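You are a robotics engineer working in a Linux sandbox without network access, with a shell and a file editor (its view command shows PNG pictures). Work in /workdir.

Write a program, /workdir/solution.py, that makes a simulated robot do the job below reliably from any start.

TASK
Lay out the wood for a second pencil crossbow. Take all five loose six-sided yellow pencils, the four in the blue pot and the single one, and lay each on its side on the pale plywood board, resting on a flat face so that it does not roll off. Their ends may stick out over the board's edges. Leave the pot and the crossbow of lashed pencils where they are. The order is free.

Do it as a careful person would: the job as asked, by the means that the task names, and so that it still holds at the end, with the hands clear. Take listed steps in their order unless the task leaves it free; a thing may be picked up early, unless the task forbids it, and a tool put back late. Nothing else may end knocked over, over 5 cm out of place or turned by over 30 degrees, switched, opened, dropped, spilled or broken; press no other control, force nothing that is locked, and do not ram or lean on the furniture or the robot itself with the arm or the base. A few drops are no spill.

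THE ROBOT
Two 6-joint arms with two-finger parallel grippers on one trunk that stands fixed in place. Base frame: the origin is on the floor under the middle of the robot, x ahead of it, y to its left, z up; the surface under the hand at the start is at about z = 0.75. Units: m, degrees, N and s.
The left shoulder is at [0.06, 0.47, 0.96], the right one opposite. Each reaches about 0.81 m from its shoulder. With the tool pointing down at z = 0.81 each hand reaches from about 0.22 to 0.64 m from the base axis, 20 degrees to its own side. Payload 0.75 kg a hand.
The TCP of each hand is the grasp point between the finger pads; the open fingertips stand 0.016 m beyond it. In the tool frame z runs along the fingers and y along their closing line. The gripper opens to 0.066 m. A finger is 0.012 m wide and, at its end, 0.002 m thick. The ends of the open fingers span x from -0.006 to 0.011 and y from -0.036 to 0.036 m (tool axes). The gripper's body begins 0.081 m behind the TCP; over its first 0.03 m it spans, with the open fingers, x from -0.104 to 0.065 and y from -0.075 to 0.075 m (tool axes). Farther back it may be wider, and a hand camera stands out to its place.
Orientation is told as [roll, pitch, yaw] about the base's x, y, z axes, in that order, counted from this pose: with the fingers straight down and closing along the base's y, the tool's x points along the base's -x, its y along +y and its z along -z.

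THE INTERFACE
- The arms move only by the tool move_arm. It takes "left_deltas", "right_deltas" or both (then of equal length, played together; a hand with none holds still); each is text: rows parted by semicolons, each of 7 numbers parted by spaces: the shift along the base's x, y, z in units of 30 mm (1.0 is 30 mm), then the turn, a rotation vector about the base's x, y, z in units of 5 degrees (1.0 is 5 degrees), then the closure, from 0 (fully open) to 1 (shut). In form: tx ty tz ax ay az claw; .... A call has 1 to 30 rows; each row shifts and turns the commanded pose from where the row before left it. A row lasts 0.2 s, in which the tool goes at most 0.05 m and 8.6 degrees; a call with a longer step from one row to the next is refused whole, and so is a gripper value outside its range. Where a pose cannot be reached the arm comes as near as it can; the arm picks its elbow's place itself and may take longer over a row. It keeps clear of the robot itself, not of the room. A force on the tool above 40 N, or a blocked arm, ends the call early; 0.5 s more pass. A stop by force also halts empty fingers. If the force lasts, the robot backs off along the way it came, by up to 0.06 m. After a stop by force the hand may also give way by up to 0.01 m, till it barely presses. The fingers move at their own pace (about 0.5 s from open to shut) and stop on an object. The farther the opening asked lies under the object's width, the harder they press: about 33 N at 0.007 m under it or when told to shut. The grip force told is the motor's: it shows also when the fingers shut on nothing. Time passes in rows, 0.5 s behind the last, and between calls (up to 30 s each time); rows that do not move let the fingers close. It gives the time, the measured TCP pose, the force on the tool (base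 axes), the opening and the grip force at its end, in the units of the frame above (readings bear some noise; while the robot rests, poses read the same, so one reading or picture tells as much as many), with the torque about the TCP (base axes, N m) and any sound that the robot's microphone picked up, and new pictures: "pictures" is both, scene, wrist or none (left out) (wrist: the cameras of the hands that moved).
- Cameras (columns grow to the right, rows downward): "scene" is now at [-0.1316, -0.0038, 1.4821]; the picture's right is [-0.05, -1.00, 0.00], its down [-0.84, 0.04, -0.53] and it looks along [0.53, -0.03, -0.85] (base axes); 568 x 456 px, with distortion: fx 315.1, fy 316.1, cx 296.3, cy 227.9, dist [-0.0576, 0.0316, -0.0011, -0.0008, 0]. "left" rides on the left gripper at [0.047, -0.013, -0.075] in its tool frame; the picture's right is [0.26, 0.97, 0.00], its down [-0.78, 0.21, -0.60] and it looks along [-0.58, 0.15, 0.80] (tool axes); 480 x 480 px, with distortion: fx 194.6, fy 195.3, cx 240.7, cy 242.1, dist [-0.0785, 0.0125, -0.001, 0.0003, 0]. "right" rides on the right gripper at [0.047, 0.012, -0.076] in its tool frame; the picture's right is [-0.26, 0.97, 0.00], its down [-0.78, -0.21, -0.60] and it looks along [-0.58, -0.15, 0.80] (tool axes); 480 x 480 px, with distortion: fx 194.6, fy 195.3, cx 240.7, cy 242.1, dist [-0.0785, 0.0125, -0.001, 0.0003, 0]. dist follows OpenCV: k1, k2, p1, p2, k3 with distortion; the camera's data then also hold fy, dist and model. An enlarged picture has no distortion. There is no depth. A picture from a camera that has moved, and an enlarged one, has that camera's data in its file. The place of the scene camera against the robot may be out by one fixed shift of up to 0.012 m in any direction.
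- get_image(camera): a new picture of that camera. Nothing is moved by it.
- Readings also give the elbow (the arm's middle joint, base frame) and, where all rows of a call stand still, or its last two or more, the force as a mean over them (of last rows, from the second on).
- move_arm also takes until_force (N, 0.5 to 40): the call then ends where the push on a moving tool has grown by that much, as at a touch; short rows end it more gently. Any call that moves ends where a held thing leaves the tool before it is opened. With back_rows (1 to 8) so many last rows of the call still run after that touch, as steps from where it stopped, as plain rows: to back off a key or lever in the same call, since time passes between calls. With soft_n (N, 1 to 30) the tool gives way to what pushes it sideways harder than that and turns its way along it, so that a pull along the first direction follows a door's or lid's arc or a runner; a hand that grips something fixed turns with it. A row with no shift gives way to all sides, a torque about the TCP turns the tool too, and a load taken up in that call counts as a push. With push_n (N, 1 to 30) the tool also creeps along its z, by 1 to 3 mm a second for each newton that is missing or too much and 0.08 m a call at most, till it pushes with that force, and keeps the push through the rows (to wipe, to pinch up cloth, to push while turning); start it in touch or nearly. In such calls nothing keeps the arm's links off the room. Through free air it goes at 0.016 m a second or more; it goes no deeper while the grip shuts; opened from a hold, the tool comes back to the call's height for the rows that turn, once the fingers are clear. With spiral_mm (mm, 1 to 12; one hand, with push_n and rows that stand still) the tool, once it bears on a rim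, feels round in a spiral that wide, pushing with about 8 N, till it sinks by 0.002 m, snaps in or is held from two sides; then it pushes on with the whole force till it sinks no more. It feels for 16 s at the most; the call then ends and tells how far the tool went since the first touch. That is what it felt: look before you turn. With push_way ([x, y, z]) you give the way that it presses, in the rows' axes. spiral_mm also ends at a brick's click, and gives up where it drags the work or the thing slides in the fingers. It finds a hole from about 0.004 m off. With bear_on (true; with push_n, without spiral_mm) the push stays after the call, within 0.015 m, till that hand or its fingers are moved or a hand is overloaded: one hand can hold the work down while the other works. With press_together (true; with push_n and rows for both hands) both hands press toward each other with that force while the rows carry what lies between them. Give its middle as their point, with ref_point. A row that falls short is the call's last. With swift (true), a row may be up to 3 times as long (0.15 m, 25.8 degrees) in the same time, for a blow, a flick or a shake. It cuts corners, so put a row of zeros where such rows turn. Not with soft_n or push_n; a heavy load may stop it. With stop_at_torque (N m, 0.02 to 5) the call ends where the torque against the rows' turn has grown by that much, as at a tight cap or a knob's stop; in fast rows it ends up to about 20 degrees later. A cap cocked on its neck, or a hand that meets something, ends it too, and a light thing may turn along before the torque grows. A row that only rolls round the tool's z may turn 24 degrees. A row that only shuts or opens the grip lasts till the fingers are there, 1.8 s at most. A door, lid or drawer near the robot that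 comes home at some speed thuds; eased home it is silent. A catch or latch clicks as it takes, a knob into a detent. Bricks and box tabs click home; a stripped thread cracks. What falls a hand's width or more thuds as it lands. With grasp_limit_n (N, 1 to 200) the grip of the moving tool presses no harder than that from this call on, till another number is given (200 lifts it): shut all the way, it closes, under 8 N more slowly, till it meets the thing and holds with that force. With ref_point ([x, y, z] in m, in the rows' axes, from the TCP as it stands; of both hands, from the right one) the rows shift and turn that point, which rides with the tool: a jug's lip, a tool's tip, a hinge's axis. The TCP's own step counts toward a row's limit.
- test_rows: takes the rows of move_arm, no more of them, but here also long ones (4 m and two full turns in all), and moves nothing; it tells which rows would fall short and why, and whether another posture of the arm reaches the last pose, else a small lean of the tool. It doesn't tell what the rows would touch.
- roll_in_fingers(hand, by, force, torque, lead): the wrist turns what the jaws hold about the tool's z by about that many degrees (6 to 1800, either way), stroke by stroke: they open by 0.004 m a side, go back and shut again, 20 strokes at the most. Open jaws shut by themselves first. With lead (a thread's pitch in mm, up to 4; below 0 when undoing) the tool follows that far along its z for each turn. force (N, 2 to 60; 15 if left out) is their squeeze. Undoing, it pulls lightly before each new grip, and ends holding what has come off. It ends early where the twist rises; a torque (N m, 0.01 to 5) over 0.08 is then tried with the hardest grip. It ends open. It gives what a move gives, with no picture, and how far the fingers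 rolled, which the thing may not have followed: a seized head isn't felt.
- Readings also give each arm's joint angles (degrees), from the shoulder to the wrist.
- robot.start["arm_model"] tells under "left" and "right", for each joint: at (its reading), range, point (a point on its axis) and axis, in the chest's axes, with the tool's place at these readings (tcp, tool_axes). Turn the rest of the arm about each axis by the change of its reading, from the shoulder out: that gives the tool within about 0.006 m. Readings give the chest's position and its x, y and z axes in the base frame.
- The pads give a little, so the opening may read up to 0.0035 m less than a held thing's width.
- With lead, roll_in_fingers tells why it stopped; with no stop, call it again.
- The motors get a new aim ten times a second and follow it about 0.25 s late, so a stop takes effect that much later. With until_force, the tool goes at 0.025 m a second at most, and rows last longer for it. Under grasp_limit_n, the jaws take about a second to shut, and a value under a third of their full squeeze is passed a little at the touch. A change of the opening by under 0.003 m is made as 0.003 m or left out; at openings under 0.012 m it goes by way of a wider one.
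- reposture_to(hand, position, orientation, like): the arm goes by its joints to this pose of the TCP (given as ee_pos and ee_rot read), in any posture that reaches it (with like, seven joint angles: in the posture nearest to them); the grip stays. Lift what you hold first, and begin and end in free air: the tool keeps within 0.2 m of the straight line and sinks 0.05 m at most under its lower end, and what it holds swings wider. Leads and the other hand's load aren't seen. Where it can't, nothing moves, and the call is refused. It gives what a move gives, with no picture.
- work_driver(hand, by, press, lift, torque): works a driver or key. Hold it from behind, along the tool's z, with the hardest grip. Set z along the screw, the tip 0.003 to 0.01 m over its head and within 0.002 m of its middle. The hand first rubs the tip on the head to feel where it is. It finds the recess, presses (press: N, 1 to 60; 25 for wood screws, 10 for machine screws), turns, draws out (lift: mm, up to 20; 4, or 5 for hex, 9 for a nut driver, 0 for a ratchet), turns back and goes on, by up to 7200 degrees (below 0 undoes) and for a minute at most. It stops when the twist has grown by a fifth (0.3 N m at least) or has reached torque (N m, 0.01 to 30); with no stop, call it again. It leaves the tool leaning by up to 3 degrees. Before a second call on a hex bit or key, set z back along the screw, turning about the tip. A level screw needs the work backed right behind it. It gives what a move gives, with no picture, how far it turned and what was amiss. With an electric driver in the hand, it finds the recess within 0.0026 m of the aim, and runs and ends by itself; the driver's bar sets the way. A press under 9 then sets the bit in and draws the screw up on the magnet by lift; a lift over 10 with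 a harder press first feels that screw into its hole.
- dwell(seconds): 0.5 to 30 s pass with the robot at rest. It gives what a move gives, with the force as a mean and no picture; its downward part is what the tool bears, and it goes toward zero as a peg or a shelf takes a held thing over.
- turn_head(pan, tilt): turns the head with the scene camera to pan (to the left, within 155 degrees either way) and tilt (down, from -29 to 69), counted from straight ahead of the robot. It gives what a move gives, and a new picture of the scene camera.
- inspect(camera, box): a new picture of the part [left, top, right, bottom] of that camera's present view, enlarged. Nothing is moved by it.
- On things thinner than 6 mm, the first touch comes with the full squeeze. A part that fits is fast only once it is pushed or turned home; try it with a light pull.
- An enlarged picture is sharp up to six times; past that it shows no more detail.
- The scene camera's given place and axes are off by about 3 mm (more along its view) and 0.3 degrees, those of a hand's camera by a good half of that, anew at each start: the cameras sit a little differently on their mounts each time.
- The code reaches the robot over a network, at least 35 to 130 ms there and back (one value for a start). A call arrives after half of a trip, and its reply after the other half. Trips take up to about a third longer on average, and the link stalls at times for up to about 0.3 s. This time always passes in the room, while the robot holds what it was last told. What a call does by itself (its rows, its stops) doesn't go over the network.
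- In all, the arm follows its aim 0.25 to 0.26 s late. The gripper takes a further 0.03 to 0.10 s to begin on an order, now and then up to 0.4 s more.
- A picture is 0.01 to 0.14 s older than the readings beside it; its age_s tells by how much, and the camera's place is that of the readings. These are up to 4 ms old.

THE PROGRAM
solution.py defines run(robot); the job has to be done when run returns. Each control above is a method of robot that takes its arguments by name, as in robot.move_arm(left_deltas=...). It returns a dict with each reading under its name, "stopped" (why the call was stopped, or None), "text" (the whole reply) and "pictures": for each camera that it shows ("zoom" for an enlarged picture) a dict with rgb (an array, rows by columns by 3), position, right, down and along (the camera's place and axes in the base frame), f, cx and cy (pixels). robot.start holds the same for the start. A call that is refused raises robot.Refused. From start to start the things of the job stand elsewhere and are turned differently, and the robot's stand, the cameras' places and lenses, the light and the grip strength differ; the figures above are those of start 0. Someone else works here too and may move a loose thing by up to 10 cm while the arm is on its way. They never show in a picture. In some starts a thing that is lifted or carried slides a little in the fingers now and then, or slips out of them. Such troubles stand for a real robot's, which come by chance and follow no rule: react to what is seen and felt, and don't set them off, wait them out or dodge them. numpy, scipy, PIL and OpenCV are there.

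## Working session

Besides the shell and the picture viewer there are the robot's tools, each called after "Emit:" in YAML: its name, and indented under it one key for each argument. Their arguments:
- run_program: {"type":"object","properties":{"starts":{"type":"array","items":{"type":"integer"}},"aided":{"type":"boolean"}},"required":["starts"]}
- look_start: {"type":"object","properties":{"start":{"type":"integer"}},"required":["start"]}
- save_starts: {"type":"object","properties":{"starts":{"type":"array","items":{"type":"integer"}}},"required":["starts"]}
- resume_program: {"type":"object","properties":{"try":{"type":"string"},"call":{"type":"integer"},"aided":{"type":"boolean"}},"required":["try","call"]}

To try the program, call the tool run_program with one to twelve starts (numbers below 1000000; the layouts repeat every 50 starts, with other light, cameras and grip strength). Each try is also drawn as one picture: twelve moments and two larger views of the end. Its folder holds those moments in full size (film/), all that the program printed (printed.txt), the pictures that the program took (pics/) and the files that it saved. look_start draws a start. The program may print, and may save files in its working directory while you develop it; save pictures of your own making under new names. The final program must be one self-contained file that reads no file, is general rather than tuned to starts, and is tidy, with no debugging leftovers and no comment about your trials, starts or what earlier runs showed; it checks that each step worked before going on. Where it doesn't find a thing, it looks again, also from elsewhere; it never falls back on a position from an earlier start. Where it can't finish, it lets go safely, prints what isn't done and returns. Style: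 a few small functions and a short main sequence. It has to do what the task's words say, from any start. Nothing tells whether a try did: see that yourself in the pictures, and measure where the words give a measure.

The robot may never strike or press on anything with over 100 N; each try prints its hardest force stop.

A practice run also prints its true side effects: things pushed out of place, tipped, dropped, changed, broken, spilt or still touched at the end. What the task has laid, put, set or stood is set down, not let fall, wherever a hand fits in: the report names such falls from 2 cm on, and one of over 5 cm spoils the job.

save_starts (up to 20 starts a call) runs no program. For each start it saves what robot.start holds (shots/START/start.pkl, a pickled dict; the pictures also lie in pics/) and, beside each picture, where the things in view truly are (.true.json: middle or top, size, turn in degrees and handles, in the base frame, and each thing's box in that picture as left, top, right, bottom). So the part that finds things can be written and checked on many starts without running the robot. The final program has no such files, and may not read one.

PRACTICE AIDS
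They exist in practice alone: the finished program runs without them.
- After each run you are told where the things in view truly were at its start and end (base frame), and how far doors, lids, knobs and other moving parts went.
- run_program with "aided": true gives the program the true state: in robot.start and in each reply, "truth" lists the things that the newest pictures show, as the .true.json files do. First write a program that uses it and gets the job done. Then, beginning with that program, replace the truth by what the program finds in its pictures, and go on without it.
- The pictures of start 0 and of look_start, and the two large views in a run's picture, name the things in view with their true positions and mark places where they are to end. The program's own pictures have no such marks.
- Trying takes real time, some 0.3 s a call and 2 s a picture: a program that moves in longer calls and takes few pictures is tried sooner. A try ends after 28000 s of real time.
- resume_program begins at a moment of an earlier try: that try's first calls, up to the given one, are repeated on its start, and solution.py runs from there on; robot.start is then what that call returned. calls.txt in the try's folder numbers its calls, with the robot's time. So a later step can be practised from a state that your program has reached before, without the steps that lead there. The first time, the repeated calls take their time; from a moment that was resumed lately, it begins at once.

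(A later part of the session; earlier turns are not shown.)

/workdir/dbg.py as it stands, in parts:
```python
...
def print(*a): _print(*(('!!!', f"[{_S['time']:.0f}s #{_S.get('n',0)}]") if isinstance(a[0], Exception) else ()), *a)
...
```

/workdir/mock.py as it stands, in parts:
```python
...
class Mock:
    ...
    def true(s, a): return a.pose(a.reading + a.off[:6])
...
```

```bash
cd /workdir && cat an25.py && ls runs | tail -12 && head -40 runs/016_start678/log.txt && cat dbg.py
```

```text
"""replay first calibration of runs: per-view median miss"""
import pickle, sys, glob, numpy as np, core
from core import *
def replay(a, show=False):
    V=pickle.load(open(f'runs/{a}/views.pkl','rb'))
    class R: start=pickle.load(open('shots/0/start.pkl','rb')); Refused=ValueError
    j=Job(R); W=[View(v['picture'],v['position'],v['axes'],v['tint']) for v in V[:12]]
    for arm in j.arms:
        v=[v for v in V if v['cam']==arm.name][0]; p,ax=arm.pose(v['picture']['joints']); arm.mount=ax.T@(v['position']-p),ax.T@v['axes']
    j.locate=lambda: setattr(j,'board',find_board(W[0])); j.make_way=lambda:0
    j.look_round=lambda arm,*a: [w for w,v in zip(W,V) if v['cam']==arm.name]; j.head.look=lambda *a: W[11]
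    med=[]; om=np.median
    class NP:
        def __getattr__(s,n): return getattr(np,n)
        def median(s,x,**k):
            r=om(x,**k)
            if np.ndim(r)==0 and r<.1: med.append(round(r*1000,2))
            return r
    core.np=NP()
    try: j.calibrate()
    except Mishap as m: print(m)
    core.np=np; print(a,*med)
    if show:
        ims=[]
        for w in W[1:]:
            pl=grid(*around(j.board,.16),BOARD_TOP,.002); im=np.dstack([w.sample(w.rgb[...,c],pl) for c in range(3)]).clip(0,255).astype(np.uint8)
            r=board_outline(w,j.board)[0]@w.axes.T; P=((w.cast(w.position+r,BOARD_TOP)-pl[0,0])/.002).round().astype(int).clip(0,159); im[P[:,0],P[:,1]]=255,0,0; ims.append(im[:160,:160])
        ims.append(0*ims[0]); cv2.imwrite('/tmp/a.jpg',np.vstack([np.hstack(ims[:6]),np.hstack(ims[6:])])[...,::-1])
for i,a in enumerate(sys.argv[1:]): replay(a,i==0)
015_start558
015_start611
015_start663
016_start1021
016_start126
016_start20
016_start310027
016_start4424
016_start52022
016_start678
016_start730023
016_start98025
!!! [148s #44] the views of the board do not agree
!!! [290s #82] the views of the board do not agree
!!! [418s #119] the views of the board do not agree
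!!! [555s #156] the views of the board do not agree
!!! [678s #191] the views of the board do not agree
!!! [816s #229] the views of the board do not agree
!!! [954s #267] the views of the board do not agree
!!! [1077s #302] the views of the board do not agree
!!! [1214s #340] the views of the board do not agree
Not done: 0 of the five pencils have been laid on the board.


# ======== debug wrapper
import pickle, time, traceback
np.set_printoptions(suppress=True, precision=4, linewidth=200)
_S = dict(truth={}, time=0, views=[], t0=time.time())
def _p(*a): print(f"[{_S['time']:.0f}s #{_S.get('n',0)}]", *a)
def _mm(v): return (np.array(v) * 1000).round(1)
class _Spy:
    def __init__(s, r): s.r = r; s.start = r.start; s.Refused = r.Refused; s.note(r.start)
    def note(s, x):
        _S['time'] = x.get('time', _S['time'])
        if x.get('truth') and x.get('pictures'):
            names = {t['name'] for t in x['truth']}
            for n in names: _S['truth'][n] = [t for t in x['truth'] if t['name'] == n]
        if x.get('stopped'): _p('STOPPED', x['stopped'])
        for l in x.get('text', '').split('\n'):
            if 'reach' in l or 'sound' in l or 'hear' in l or 'short' in l: _p('TEXT', l[:200])
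    def __getattr__(s, n):
        def f(**k):
            x = getattr(s.r, n)(**k); _S['n'] = _S.get('n', 0) + 1; s.note(x); _S['last'] = x; return x
        return f
def _err(p):
    T = _S['truth'].get('yellow pencil')
    if not T: return ''
    t = min(T, key=lambda t: norm(p.centre - t['centre'])); return f"err {_mm(p.centre - t['centre'])} tilt {t['tilt']}"
def _wrap(cls, name, after):
    f = getattr(cls, name)
    def g(self, *a, **k):
        t = time.process_time(); r = f(self, *a, **k); _S['cpu'] = round(time.process_time() - t, 1); after(self, r, *a); return r
    setattr(cls, name, g)
def _keep(self, v, *a): _S['views'].append(dict(n=_S['n'], cam=getattr(self, 'name', 'scene'), picture=v.picture, position=v.position, axes=v.axes, tint=self.tint, truth=dict(_S['truth'])))
_wrap(Arm, 'look', _keep); _wrap(Head, 'look', _keep)
_wrap(Job, 'calibrate', lambda s, r: _p('calib', *[f"\n   {a.name} {a.error[:6].round(2)} {_mm(a.error[6:9])} {a.error[9:].round(2)}" for a in s.arms], _mm(s.head.error[:3]), s.head.error[3:].round(2), 'cpu', _S['cpu']))
def _survey(s, r):
    T = _S['truth']; e = ''
    if T: e = f"board err {_mm(s.board[:2] - T['plywood board'][0]['centre'][:2])} {(s.board[2] - T['plywood board'][0]['yaw'] + 90) % 180 - 90:.1f} pot err {_mm(s.pot[:2] - T['pencil pot'][0]['centre'][:2])}"
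    _p('survey', s.board.round(3), s.pot[:2].round(3), e, 'potted', len(s.potted or []), 'strays', [p.centre.round(3) for p in s.strays], 'laid', [(*_mm(to_board(p.centre, s.board)[:2]).round().tolist(), round((np.degrees(np.arctan2(p.axis[1], p.axis[0])) - s.board[2] + 45) % 180 - 45)) for p in s.laid])
_wrap(Job, 'survey', _survey)
_wrap(Job, 'scan', lambda s, r, *a: _p('scan cpu', _S['cpu'], *[f"\n   {p.centre.round(3)} lean {np.degrees(np.arccos(p.axis[2])):.1f} {_err(p)}" for p in r]))
_wrap(Job, 'choose', lambda s, r, *a: _p('choose', r[0].name, r[1].centre.round(3), 'q', r[2].grip.round(), 'held', _mm(r[2].held.centre), r[2].held.axis.round(2), 'cost', round(r[2].cost, 2), 'row', s.row_turn, 'cpu', _S['cpu']))
def _at(tag):
    return lambda s, r, g, *a: _p('  ', tag, 'off', _mm(s.pose(s.joints)[0] - s.pose(g)[0]), 'F', _S['last'].get(s.name + '_ft_force'), 'w', s.width, *(['q', g.round()] if tag == 'settle' else []))
_wrap(Arm, 'close_in', _at('settle'))
_bhm = board_has_moved
def board_has_moved(view, board):
    r = _bhm(view, board); _p('   hover check', r); return r
_fe = find_twist
def find_twist(view, middle, axis, origin):
    r = _fe(view, middle, axis, origin); _S['views'].append(dict(n=_S['n'], cam='zoom', picture=view.picture, position=view.position, axes=view.axes, tint=_S['views'][-1]['tint'], middle=middle, axis=axis, origin=origin, truth=dict(_S['truth'])))
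    _p('   twist', round(r), 'w', _S['last'].get('left_opening'), _S['last'].get('right_opening'))
    return r
_print = print
def print(*a): _print(*(('!!!', f"[{_S['time']:.0f}s #{_S.get('n',0)}]") if isinstance(a[0], Exception) else ()), *a)
_run = run
def run(robot):
    import contextlib, io
    buf = io.StringIO()
    with contextlib.redirect_stdout(buf):
        try: _run(_Spy(robot))
        except Exception: _print('!!!', traceback.format_exc())
    open('log.txt', 'w').write(buf.getvalue())
    lines = buf.getvalue().strip().split('\n'); _print(*[l[:150] for l in lines[:-1] if l.startswith('!!!')], lines[-1], sep='\n')
    pickle.dump(_S['views'], open('views.pkl', 'wb'))
    print('real', round(time.time() - _S['t0']), 'sim', _S['time'])
```

```bash
cd /workdir && timeout 500 python3 an25.py 016_start678 016_start20
```

```text
the views of the board do not agree
016_start678 0.25 0.27 0.2 0.4 0.29 1.27 0.82 0.46 0.83 4.45 0.65
the views of the board do not agree
016_start20 0.3 0.24 0.19 0.35 0.36 0.33 0.18 0.22 21.17 0.25 0.13
```

View /tmp/a.jpg

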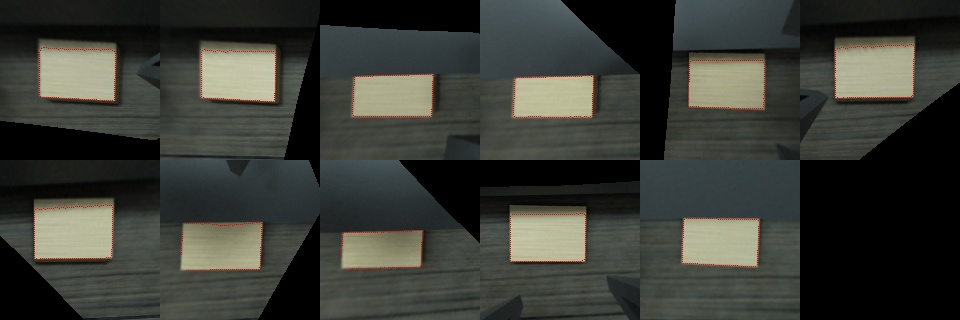

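```bash
cd /workdir && timeout 500 python3 an25.py 016_start20 && grep -v "lean" runs/016_start52022/log.txt | cut -c1-230 | sed -n 1,85p
```

```text
the views of the board do not agree
016_start20 0.3 0.24 0.19 0.35 0.36 0.33 0.18 0.22 21.17 0.25 0.13
[140s #44] calib 
   left [ 1.38 -0.67  0.52 -1.85 -1.62  2.48] [-0.4 -0.1 -1.9] [-0.29 -0.1  -0.  ] 
   right [ 0.43  0.23 -0.12 -2.23  1.33 -0.33] [ 2.2  2.  -3.3] [ 0.02  0.04 -0.01] [-4.4 -5.7 -3.7] [-0.25  0.19 -0.12] cpu 2.0
[160s #53] scan cpu 0.7 
[160s #53] survey [ 0.304  0.016 32.459] [ 0.266 -0.254]  potted 4 strays [array([0.289, 0.193, 0.766])] laid []
[185s #62] scan cpu 0.5 
[185s #62] choose left [0.291 0.197 0.754] q [ 44.  30. 109.  13.  52.  34.] held [ 1.1 -0.  12.8] [-0.97  0.   -0.26] cost 1.87 row 0 cpu 0.9
[196s #67]    settle off [0.5 0.9 2.8] F [3.4, 0.9, 16.6] w 0.0242 q [ 44.  30. 109.  13.  52.  34.]
[200s #71]    twist 5 w None None
[204s #73]    hover check False
[207s #75]    settle off [ 0.5 -0.7  1.5] F [2.8, -0.2, 6.7] w 0.0063 q [55. 36. 96. 22. 44. 71.]
[212s #79]    twist 30 w None None
[242s #91] scan cpu 0.7 
[242s #91] survey [ 0.303  0.018 32.469] [ 0.266 -0.253]  potted 4 strays [] laid [(-1.0, 34.0, 0)]
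[242s #91] choose left [ 0.258 -0.227  0.84 ] q [  63.   58.   65.  121.   47. -141.] held [55.1 -0.  23.7] [-0.97  0.   -0.26] cost 2.64 row 0 cpu 1.1
[266s #101]    settle off [-0.2 -1.6 -0. ] F [-10.0, 18.8, 6.3] w 0.0244 q [  63.   58.   65.  121.   47. -141.]
[271s #105]    twist -27 w None None
[284s #108]    hover check False
[288s #111]    settle off [ 1.  -1.5  1.3] F [-7.7, 8.9, 8.1] w 0.0059 q [ 48.  33. 104.  42.  28.  42.]
[292s #115]    twist -27 w None None
[292s #116]    twist -28 w None None
[321s #128] scan cpu 0.6 
[321s #128] survey [ 0.302  0.02  32.999] [ 0.266 -0.253]  potted 3 strays [] laid [(-1.0, 34.0, 0), (2.0, 12.0, -3)]
[321s #128] choose right [ 0.275 -0.279  0.84 ] q [ -9.  26. 154.  91.  87.   7.] held [-51.1   0.   23.7] [ 0.97  0.   -0.26] cost 3.36 row 0 cpu 0.6
[333s #134]    settle off [ 1.1 -0.9 -0.6] F [6.9, -2.8, -11.0] w 0.0244 q [ -9.  26. 154.  91.  87.   7.]
[338s #138]    twist 27 w None None
[352s #141]    hover check False
[355s #143]    settle off [-1.5  0.3 -1.1] F [-7.1, -10.2, 6.9] w 0.0059 q [ 59.  32. 108.  41.  21.  -7.]
[360s #147]    twist -29 w None None
[360s #148]    twist 26 w None None
[389s #160] scan cpu 0.6 
[389s #160] survey [ 0.302  0.02  33.161] [ 0.268 -0.254]  potted 2 strays [] laid [(-1.0, 34.0, 0), (2.0, 12.0, -3), (0.0, -17.0, -1)]
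[389s #160] choose right [ 0.293 -0.246  0.84 ] q [  6.  16. 140.  84.  73.  38.] held [-51.1  -0.   23.7] [ 0.97  0.   -0.26] cost 2.02 row 0 cpu 0.4
[398s #164]    settle off [0.2 0.4 0.5] F [1.0, -0.9, 5.9] w 0.0238 q [  6.  16. 140.  84.  73.  38.]
[403s #168]    twist 29 w None None
[413s #171]    hover check False
[416s #173]    settle off [-0.3  0.7  0.9] F [-6.6, -11.2, 6.0] w 0.0059 q [ 57.  30. 110.  45.  21. -13.]
[420s #177]    twist -28 w None None
[420s #178]    twist 28 w None None
[448s #190] scan cpu 0.5 
[448s #190] survey [ 0.302  0.02  33.151] [ 0.27  -0.254]  potted 1 strays [] laid [(-1.0, 34.0, 0), (2.0, 12.0, -3), (0.0, -17.0, -1), (1.0, -36.0, 0)]
[448s #190] choose right [ 0.24  -0.261  0.84 ] q [  6.  16. 141.  65.  81.   9.] held [-51.1   0.   23.7] [ 0.97  0.   -0.26] cost 2.54 row 0 cpu 0.3
[457s #195]    settle off [ 0.2 -0.1 -1.1] F [5.1, -1.4, 5.5] w 0.0244 q [  6.  16. 141.  65.  81.   9.]
[462s #199]    twist 9 w None None
[474s #202]    hover check False
[478s #206]    settle off [-0.5 -0.4 -0. ] F [4.7, 4.2, 4.3] w 0.0064 q [  46.   50.   70.    6.   77. -135.]
[483s #210]    twist -30 w None None
[514s #222] scan cpu 0.5
[514s #222] survey [ 0.302  0.02  33.157] [ 0.268 -0.256]  potted 0 strays [array([ 0.315, -0.12 ,  0.766])] laid [(-1.0, 34.0, 0), (2.0, 12.0, -3), (-0.0, -17.0, -1), (1.0, -36.0, 0)]
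[536s #229] scan cpu 0.9 
[536s #229] choose right [ 0.324 -0.122  0.754] q [47. 41. 89. 13. 62. 40.] held [ 1.1  0.  12.8] [-0.97  0.   -0.26] cost 1.64 row 0 cpu 0.6
[548s #235]    settle off [-0.9 -0.1 -0. ] F [5.2, 3.7, 8.9] w 0.0244 q [47. 41. 89. 13. 62. 40.]
[552s #239]    twist 0 w None None
[554s #241]    hover check False
[557s #243]    settle off [1.  0.2 1.4] F [3.8, 3.5, 5.6] w 0.0064 q [48. 40. 89. 13. 62. 41.]
[562s #247]    twist 29 w None None
[591s #259] scan cpu 0.5
[591s #259] survey [ 0.302  0.02  33.151] [ 0.268 -0.256]  potted 0 strays [array([ 0.312, -0.118,  0.766])] laid [(-1.0, 34.0, 0), (2.0, 12.0, -3), (-0.0, -17.0, -1), (1.0, -36.0, 0)]
[613s #266] scan cpu 0.7 
[613s #266] choose right [ 0.32  -0.12   0.754] q [48. 40. 89. 13. 61. 41.] held [ 1.1 -0.  12.8] [-0.97  0.   -0.26] cost 1.65 row 0 cpu 0.5
[623s #270]    settle off [1.3 0.3 1.2] F [5.1, 3.7, 5.6] w 0.0244 q [48. 40. 89. 13. 61. 41.]
[626s #274]    twist -6 w None None
[629s #276]    hover check False
[633s #279]    settle off [1.  1.2 0.4] F [-5.2, -5.2, 4.8] w 0.0064 q [45. 37. 95. 20. 54. 32.]
[638s #283]    twist -29 w None None
[666s #295] scan cpu 0.4
[666s #295] survey [ 0.302  0.02  33.16 ] [ 0.268 -0.256]  potted 0 strays [array([ 0.314, -0.116,  0.766])] laid [(-2.0, 34.0, 0), (2.0, 12.0, -3), (-0.0, -17.0, -1), (1.0, -36.0, 0)]
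[688s #302] scan cpu 0.7 
[688s #302] choose right [ 0.323 -0.119  0.754] q [48. 41. 88. 13. 62. 41.] held [ 1.1  0.  12.8] [-0.97  0.   -0.26] cost 1.65 row 0 cpu 0.5
[699s #307]    settle off [-1.9  1.3 -0. ] F [-3.5, -3.9, 4.4] w 0.0238 q [48. 41. 88. 13. 62. 41.]
[702s #311]    twist 2 w None None
[704s #313]    hover check False
[708s #315]    settle off [ 0.7  0.5 -0.2] F [3.5, 3.3, 4.8] w 0.0064 q [48. 40. 89. 13. 61. 41.]
[712s #319]    twist 28 w None None
[742s #331] scan cpu 0.4
[742s #331] survey [ 0.302  0.02  33.139] [ 0.268 -0.256]  potted 0 strays [array([ 0.312, -0.118,  0.766])] laid [(-1.0, 34.0, 0), (2.0, 12.0, -3), (-0.0, -17.0, -1), (1.0, -36.0, 0)]
[763s #338] scan cpu 0.8 
[763s #338] choose right [ 0.321 -0.12   0.754] q [48. 41. 89. 13. 61. 41.] held [ 1.1  0.  12.8] [-0.97  0.   -0.26] cost 1.65 row 0 cpu 0.5
[774s #342]    settle off [ 0.8 -0.5  0.6] F [4.0, 3.4, 5.4] w 0.0237 q [48. 41. 89. 13. 61. 41.]
[777s #346]    twist 2 w None None
[780s #348]    hover check False
[783s #350]    settle off [-0.1  0.4  0.4] F [3.7, 4.0, 4.6] w 0.0064 q [48. 40. 89. 12. 61. 41.]
[787s #354]    twist 29 w None None
[816s #366] scan cpu 0.5
[816s #366] survey [ 0.302  0.02  33.152] [ 0.268 -0.255]  potted 0 strays [array([ 0.311, -0.118,  0.766])] laid [(-2.0, 34.0, 0), (2.0, 12.0, -3), (-0.0, -17.0, -1), (1.0, -36.0, 0)]
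```

View /tmp/a.jpg

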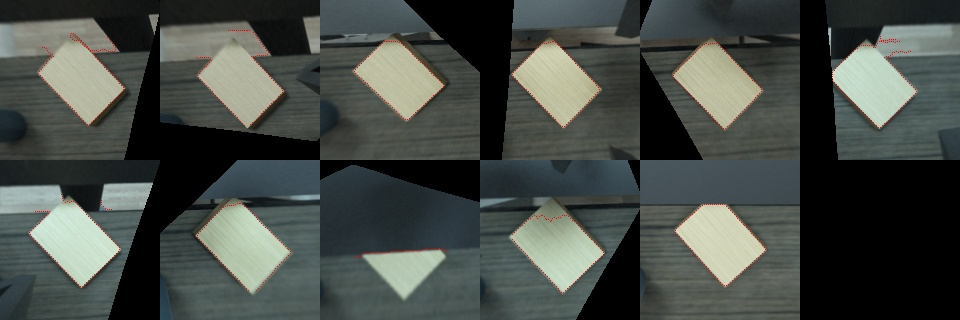

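```bash
cd /workdir && cat mock.py && cat x3.py && cat ed.py && ls runs/016_start678 shots | head -50
```

```text
"""offline kinematic mock: python3 mock.py first last [faults]  (tests logic and reach only)"""
import os; os.environ["OMP_NUM_THREADS"] = os.environ["OPENBLAS_NUM_THREADS"] = "1"
import sys, pickle, io, contextlib, traceback, time, numpy as np, core
from core import *
np.set_printoptions(suppress=True, precision=3, linewidth=200)
class Refused(Exception): pass
class Mock:
    Refused = Refused
    def __init__(s, seed, faults):
        s.rng = r = np.random.default_rng(seed); s.faults = faults; s.t = 0; s.worst = (1, '')
        core.find_twist = lambda v, a, b, o: (0 if faults and r.random() < .1 else 30) if o is UP else r.uniform(-30, 30) * (a[2] > .9)
        s.start = pickle.load(open(f'shots/{seed % 20}/start.pkl', 'rb'))
        s.A = {n: Arm(s, n) for n in ('left', 'right')}
        for a in s.A.values():
            a.off = r.normal(0, 1, 12) * Arm.SPREAD * .6; a.cmd = a.command; a.grip = None; a.last = a.reading
        s.pot = np.array([r.choice([.27, .32, .37]), r.choice([-.15, -.2, -.25]), DESK])
        s.P = [Pencil(s.pot + [.02, .45, RADIUS], np.array([1., 0, 0]))]
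        for b in (17, 108, 197, 286):
            ax = euler('ZY', [b, 12])[:, 2]; s.P.append(Pencil(s.pot + euler('z', b)[:, 0] * .028 + [0, 0, .09], ax))
        while True:
            s.board = np.array([r.uniform(.27, .43), r.uniform(-.08, .15), r.uniform(0, 180)])
            if s.free(s.board): break
    def free(s, b): return outside_board(s.pot, b) > .055 and all(outside_board(along(p, 20), b).min() > .015 for p in s.P if p.centre[2] < .76)
    def pencils(s):
        P = list(s.P)
        for a in s.A.values():
            if a.grip: p, R = s.true(a); P.append(Pencil(p + R @ a.grip.centre, R @ a.grip.axis))
        return P
    def true(s, a): return a.pose(a.reading + a.off[:6])
    def render(s, pic, o, R):
        h, w = pic['rgb'].shape[:2]; u, v = np.meshgrid(np.arange(w), np.arange(h))
        d = unit(np.dstack([(u - pic['cx']) / pic['f'], (v - pic['cy']) / pic['f'], np.ones((h, w))]) @ R.T).astype(np.float32)
        dz = np.minimum(d[..., 2], -1e-3); T = (DESK - o[2]) / dz; im = np.zeros((h, w, 3), np.float32) + [66, 68, 62]
        def put(t, m, c): m = m & (t < T) & (t > 0); T[m] = t[m]; im[m] = c
        t = (BOARD_TOP - o[2]) / dz; put(t, outside_board(o + d * t[..., None], s.board) < 0, [190, 195, 165])
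        e = (o - s.pot)[:2]; a = (d[..., :2] ** 2).sum(-1) + 1e-9; b = d[..., :2] @ e; D = b * b - a * (e @ e - POT_RADIUS ** 2)
        for sg in (1, -1):
            t = (-b + sg * np.sqrt(abs(D))) / a; z = o[2] + t * d[..., 2]; put(t, (D > 0) & (z > DESK) & (z < POT_RIM), [35, 62, 78])
        for p in s.pencils():
            e = o - p.centre; da = d @ p.axis; de = d @ e; t = (da * (e @ p.axis) - de) / (1 - da * da + 1e-9)
            k = np.clip(e @ p.axis + t * da, -.085, .085); t = k * da - de
            put(t, (e @ e - 2 * k * (e @ p.axis) + k * k - t * t) < RADIUS ** 2, [150, 135, 60])
        return dict(pic, rgb=im.astype(np.uint8), dist=np.zeros(5), fy=pic['f'])
    def reply(s, stopped=None, **pics):
        r = dict(stopped=stopped, pictures=pics, time=s.t)
        for n, a in s.A.items():
            p, R = a.pose(a.reading); r.update({n + '_ee_pos': p, n + '_ee_rot': Rotation.from_matrix(R @ TOOL_DOWN).as_euler('xyz', degrees=True), n + '_opening': a.width})
        return r
    def goto(s, a):
        qc = a.solve(*a.cmd); q = a.reading
        for _ in range(3):
            reach = norm((a.links(q)[1] - a.shoulder)[:2]); mid = qc + [0, 2.92 * reach, .35, 0, 0, 0]
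            fr = np.array([.14, .26 + 1.75 * reach, .38, .19, .19, .2]); q = np.clip(a.reading, mid - fr, mid + fr)
        a.reading = q
        obs = [(*along(p), RADIUS) for p in s.P if upright(p)] * bool(a.width > .03 or (a.grip and s.true(a)[0][2] > 1.04))
        obs += [(f, f + .1 * UP, .002) for f in (s.pot + euler('z', k)[:, 0] * POT_RADIUS for k in range(0, 360, 20))]
        s.worst = min(s.worst, (round(clearance(a, q + a.off[:6], obs, a.width, a.grip), 4), f'{a.name}@{s.t:.0f}'))
    def fall(s, a, wild):
        p, R = s.true(a); c, ax = p + R @ a.grip.centre, R @ a.grip.axis; a.grip = None
        if wild: c = c + s.rng.normal(0, .02, 3); ax = euler('z', s.rng.uniform(0, 360))[:, 0]
        if norm((c - s.pot)[:2]) < .06: s.P.append(Pencil(s.pot + [0, 0.01, .08], euler('x', -30)[:, 2])); return
        z = (BOARD_TOP if outside_board(c, s.board) < 0 else DESK) + RADIUS
        new = Pencil(np.array([*c[:2], z]), unit(ax * [1, 1, 0]))
        if gap(new, s.P) < .005: new = Pencil(new.centre + .007 * UP, new.axis)
        if not wild and c[2] - z > .012: print('MOCK high release', c[2] - z)
        if not wild and z < BOARD_TOP: print('MOCK relay')
        s.P.append(new)
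    def move_arm(s, pictures, **k):
        (n, rows), = k.items(); a = s.A[n[:-7]]; rows = np.array([r.split() for r in rows.split(';')], float); s.t += .6
        if norm(rows[:, :3]).max() * .03 > .05 or norm(rows[:, 3:6]).max() * 5 > 8.6 or rows[:, 6].min() < 0: raise Refused(f'MOCK row too long {norm(rows[:, :3]).max() * 30:.0f} {norm(rows[:, 3:6]).max() * 5:.1f}')
        for r in rows:
            a.cmd = a.cmd[0] + .03 * r[:3], turn(5 * r[3:6]) @ a.cmd[1]; s.goto(a); s.t += .2; p, R = s.true(a)
            if r[6] > .95 and not a.grip and a.width > .01:
                for x in s.P:
                    h = Pencil(R.T @ (x.centre - p), R.T @ x.axis); q = along(h, 200)
                    if ((abs(q[:, 0]) < .004) & (abs(q[:, 1]) < a.width / 2) & (abs(q[:, 2]) < .016)).any():
                        a.grip = Pencil(h.centre * [1, 0, 1], unit(h.axis * [1, 0, 1])); s.P = without(s.P, x); break
            if r[6] < .9 and a.grip: s.fall(a, False)
            a.width = .006 if a.grip else WIDE * (1 - r[6])
            if s.faults and a.grip and s.rng.random() < .004: s.fall(a, True); a.width = 0; return s.reply('MOCK slip')
        if s.faults and s.rng.random() < .01:
            for _ in range(50):
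                b = s.board + [*s.rng.uniform(-.07, .07, 2), s.rng.uniform(-20, 20)]
                if s.free(b) and .28 < b[0] < .45:
                    s.P = [Pencil(from_board(to_board(p.centre, s.board), b), euler('z', b[2] - s.board[2]) @ p.axis) if outside_board(p.centre, s.board) < 0 else p for p in s.P]
                    s.board = b; print('MOCK board moved', round(s.t)); break
        if pictures == 'none': return s.reply()
        return s.reply(**{a.name: s.render(s.start['pictures'][a.name], *a.camera(dict(joints=a.reading), a.off))})
    def reposture_to(s, hand, position, orientation, like):
        a = s.A[hand]; a.cmd = np.array(position), euler('xyz', orientation) @ TOOL_DOWN; s.goto(a); return s.reply()
    def turn_head(s, pan, tilt): return s.reply(scene=dict(s.start['pictures']['scene'], dist=np.zeros(5)))
    def inspect(s, camera, box):
        if camera != 'scene': return s.reply(zoom=dict(s.start['pictures'][camera], rgb=np.zeros((480, 480, 3), np.uint8)))
        p = s.start['pictures']['scene']; k = min(568 / (box[2] - box[0]), 456 / (box[3] - box[1]))
        pic = dict(p, f=p['f'] * k, cx=284 + k * (p['cx'] - (box[0] + box[2]) / 2), cy=228 + k * (p['cy'] - (box[1] + box[3]) / 2))
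        return s.reply(zoom=s.render(pic, np.array(pic['position']) + .004, camera_axes(pic)))
def one(seed):
    m = Mock(seed, len(sys.argv) > 3); b0 = m.board; buf = io.StringIO(); t = time.time()
    with contextlib.redirect_stdout(buf):
        try: run(m)
        except Exception: print(traceback.format_exc()[-600:])
    on = sum(outside_board(p.centre, m.board) < 0 and abs(p.centre[2] - BOARD_TOP - RADIUS) < .001 for p in m.P)
    return f"{seed} on={on} pot {m.pot[:2]} board {b0.round(2)} sim {m.t:.0f} cpu {time.time() - t:.0f} worst {m.worst[0]} {m.worst[1]} | " + ' | '.join(l[:400] for l in buf.getvalue().split('\n') if l and not l.startswith('All five'))
if __name__ == '__main__':
    from multiprocessing import Pool
    for r in Pool(2).imap(one, range(int(sys.argv[1]), int(sys.argv[2]))): print(r, flush=True); "Error" in r and sys.exit()
import pickle, time
from core import *
np.set_printoptions(suppress=True,precision=3)
class R: start=pickle.load(open('shots/0/start.pkl','rb')); Refused=ValueError
j=Job(R); j.board=np.array([.336,-.06,-56.384]); j.pot=np.array([.273,-.255,.75]); j.row_turn=0; z=BOARD_TOP+RADIUS
ax=euler('z',j.board[2])[:,0]
j.laid=[Pencil(from_board(np.array([.002,y,z]),j.board),ax) for y in (.038,.013)]
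j.strays=[Pencil(np.array([.331,-.128,z]),euler('z',107)[:,0])]
j.potted=[Pencil(np.array(c),euler('ZY',[b,12])[:,2]) for c,b in (([.263,-.227,.84],108),([.245,-.262,.84],197))]
p=j.potted[0]; arm=j.arms[1]
for s in list(j.free_spots(p))[:12]:
    g=plan_grasp(arm,p,j.way_out(p),s,j.obstacles(p)); print(to_board(s.centre,j.board)[:2],s.centre[:2],g and (round(g.cost,1),g.held.axis))
print([j.row_cost(y) for y in (0,90)])
t=time.time(); a,p,g=j.choose(j.potted); print(a.name,p.centre,g.cost,g.held,time.time()-t)
class F:
    def __init__(s,p='core.py'): s.p=p; s.s=open(p).read()
    def rep(s,a,b):
        if s.s.count(a)!=1: print('!!! MISS',s.s.count(a),a[:70]); return
        s.s=s.s.replace(a,b); s.save()
    def cut(s,a,b,t):
        i=s.s.index(a); j=s.s.index(b,i) if b else len(s.s)
        s.s=s.s[:i]+t+s.s[j:]; s.save()
    def save(s): open(s.p,'w').write(s.s)
f=F(); rep=f.rep; cut=f.cut
runs/016_start678:
calls.txt
film
film.png
log.txt
pics
printed.txt
solution.py
views.pkl

shots:
0
1
10
11
12
13
14
15
16
17
18
19
2
3
4
5
6
7
8
9
```

```bash
cd /workdir && python3 - <<'E'
import json,glob
for d in sorted(glob.glob('shots/*'),key=lambda s:int(s.split('/')[1])):
    f=glob.glob(d+'/pics/*scene*.true.json')[0]; T=json.load(open(f)); T=T if isinstance(T,list) else T.get('things',T)
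    g=lambda n:[(*[round(x,3) for x in t['centre'][:2]],round(t['yaw'])) for t in T if t['name']==n and t['centre'][2]<.82]
    print(d,g('plywood board'),g('pencil pot'),g('yellow pencil'))
E
for r in runs/016_*; do grep -m1 survey $r/log.txt | cut -c1-150; done
```

```text
shots/0 [(0.288, -0.028, 159)] [(0.27, -0.2, -90)] [(0.29, 0.25, -90)]
shots/1 [(0.342, 0.104, -72)] [(0.32, -0.2, -90)] [(0.34, 0.25, -90)]
shots/2 [(0.31, 0.022, 54)] [(0.32, -0.2, -90)] [(0.34, 0.25, -90)]
shots/3 [(0.343, -0.012, -59)] [(0.27, -0.2, -90)] [(0.29, 0.25, -90)]
shots/4 [(0.318, 0.128, 143)] [(0.37, -0.2, -90)] [(0.39, 0.25, -90)]
shots/5 [(0.378, 0.061, -105)] [(0.32, -0.25, -90)] [(0.34, 0.2, -90)]
shots/6 [(0.304, -0.04, -8)] [(0.32, -0.2, -90)] [(0.34, 0.25, -90)]
shots/7 [(0.42, 0.032, -24)] [(0.37, -0.25, -90)] [(0.39, 0.2, -90)]
shots/8 [(0.301, -0.006, 11)] [(0.32, -0.15, -90)] [(0.34, 0.3, -90)]
shots/9 [(0.367, 0.072, -178)] [(0.32, -0.15, -90)] [(0.34, 0.3, -90)]
shots/10 [(0.329, -0.06, 121)] [(0.27, -0.25, -90)] [(0.29, 0.2, -90)]
shots/11 [(0.382, -0.031, 61)] [(0.27, -0.2, -90)] [(0.29, 0.25, -90)]
shots/12 [(0.341, 0.106, -74)] [(0.27, -0.15, -90)] [(0.29, 0.3, -90)]
shots/13 [(0.39, 0.117, -135)] [(0.37, -0.2, -90)] [(0.39, 0.25, -90)]
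shots/14 [(0.377, -0.061, -178)] [(0.27, -0.2, -90)] [(0.29, 0.25, -90)]
shots/15 [(0.316, 0.033, 145)] [(0.37, -0.2, -90)] [(0.39, 0.25, -90)]
shots/16 [(0.3, 0.112, -46)] [(0.32, -0.2, -90)] [(0.34, 0.25, -90)]
shots/17 [(0.393, 0.002, -165)] [(0.37, -0.2, -90)] [(0.39, 0.25, -90)]
shots/18 [(0.299, 0.109, -126)] [(0.32, -0.2, -90)] [(0.34, 0.25, -90)]
shots/19 [(0.337, 0.112, -24)] [(0.32, -0.2, -90)] [(0.34, 0.25, -90)]
[162s #50] survey [  0.364   0.09  -62.525] [ 0.314 -0.207]  potted 4 strays [array([0.333, 0.24 , 0.766])] laid []
[165s #50] survey [  0.41    0.025 129.585] [ 0.364 -0.203]  potted 4 strays [array([0.379, 0.243, 0.766])] laid []
[451s #131] survey [ 0.285 -0.015 42.278] [ 0.372 -0.2  ]  potted 4 strays [array([0.382, 0.246, 0.766])] laid []
[176s #54] survey [ 0.308 -0.064 87.596] [ 0.323 -0.206]  potted 4 strays [array([0.344, 0.244, 0.766])] laid []
[185s #54] survey [ 0.291  0.03  30.352] [ 0.37  -0.199]  potted 4 strays [array([0.38 , 0.248, 0.766])] laid []
[160s #53] survey [ 0.304  0.016 32.459] [ 0.266 -0.254]  potted 4 strays [array([0.289, 0.193, 0.766])] laid []
[163s #51] survey [ 0.309  0.124 69.952] [ 0.315 -0.201]  potted 4 strays [array([0.336, 0.246, 0.766])] laid []
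[166s #53] survey [  0.342  -0.01  -29.982] [ 0.379 -0.247]  potted 4 strays [array([0.392, 0.199, 0.766])] laid []
```

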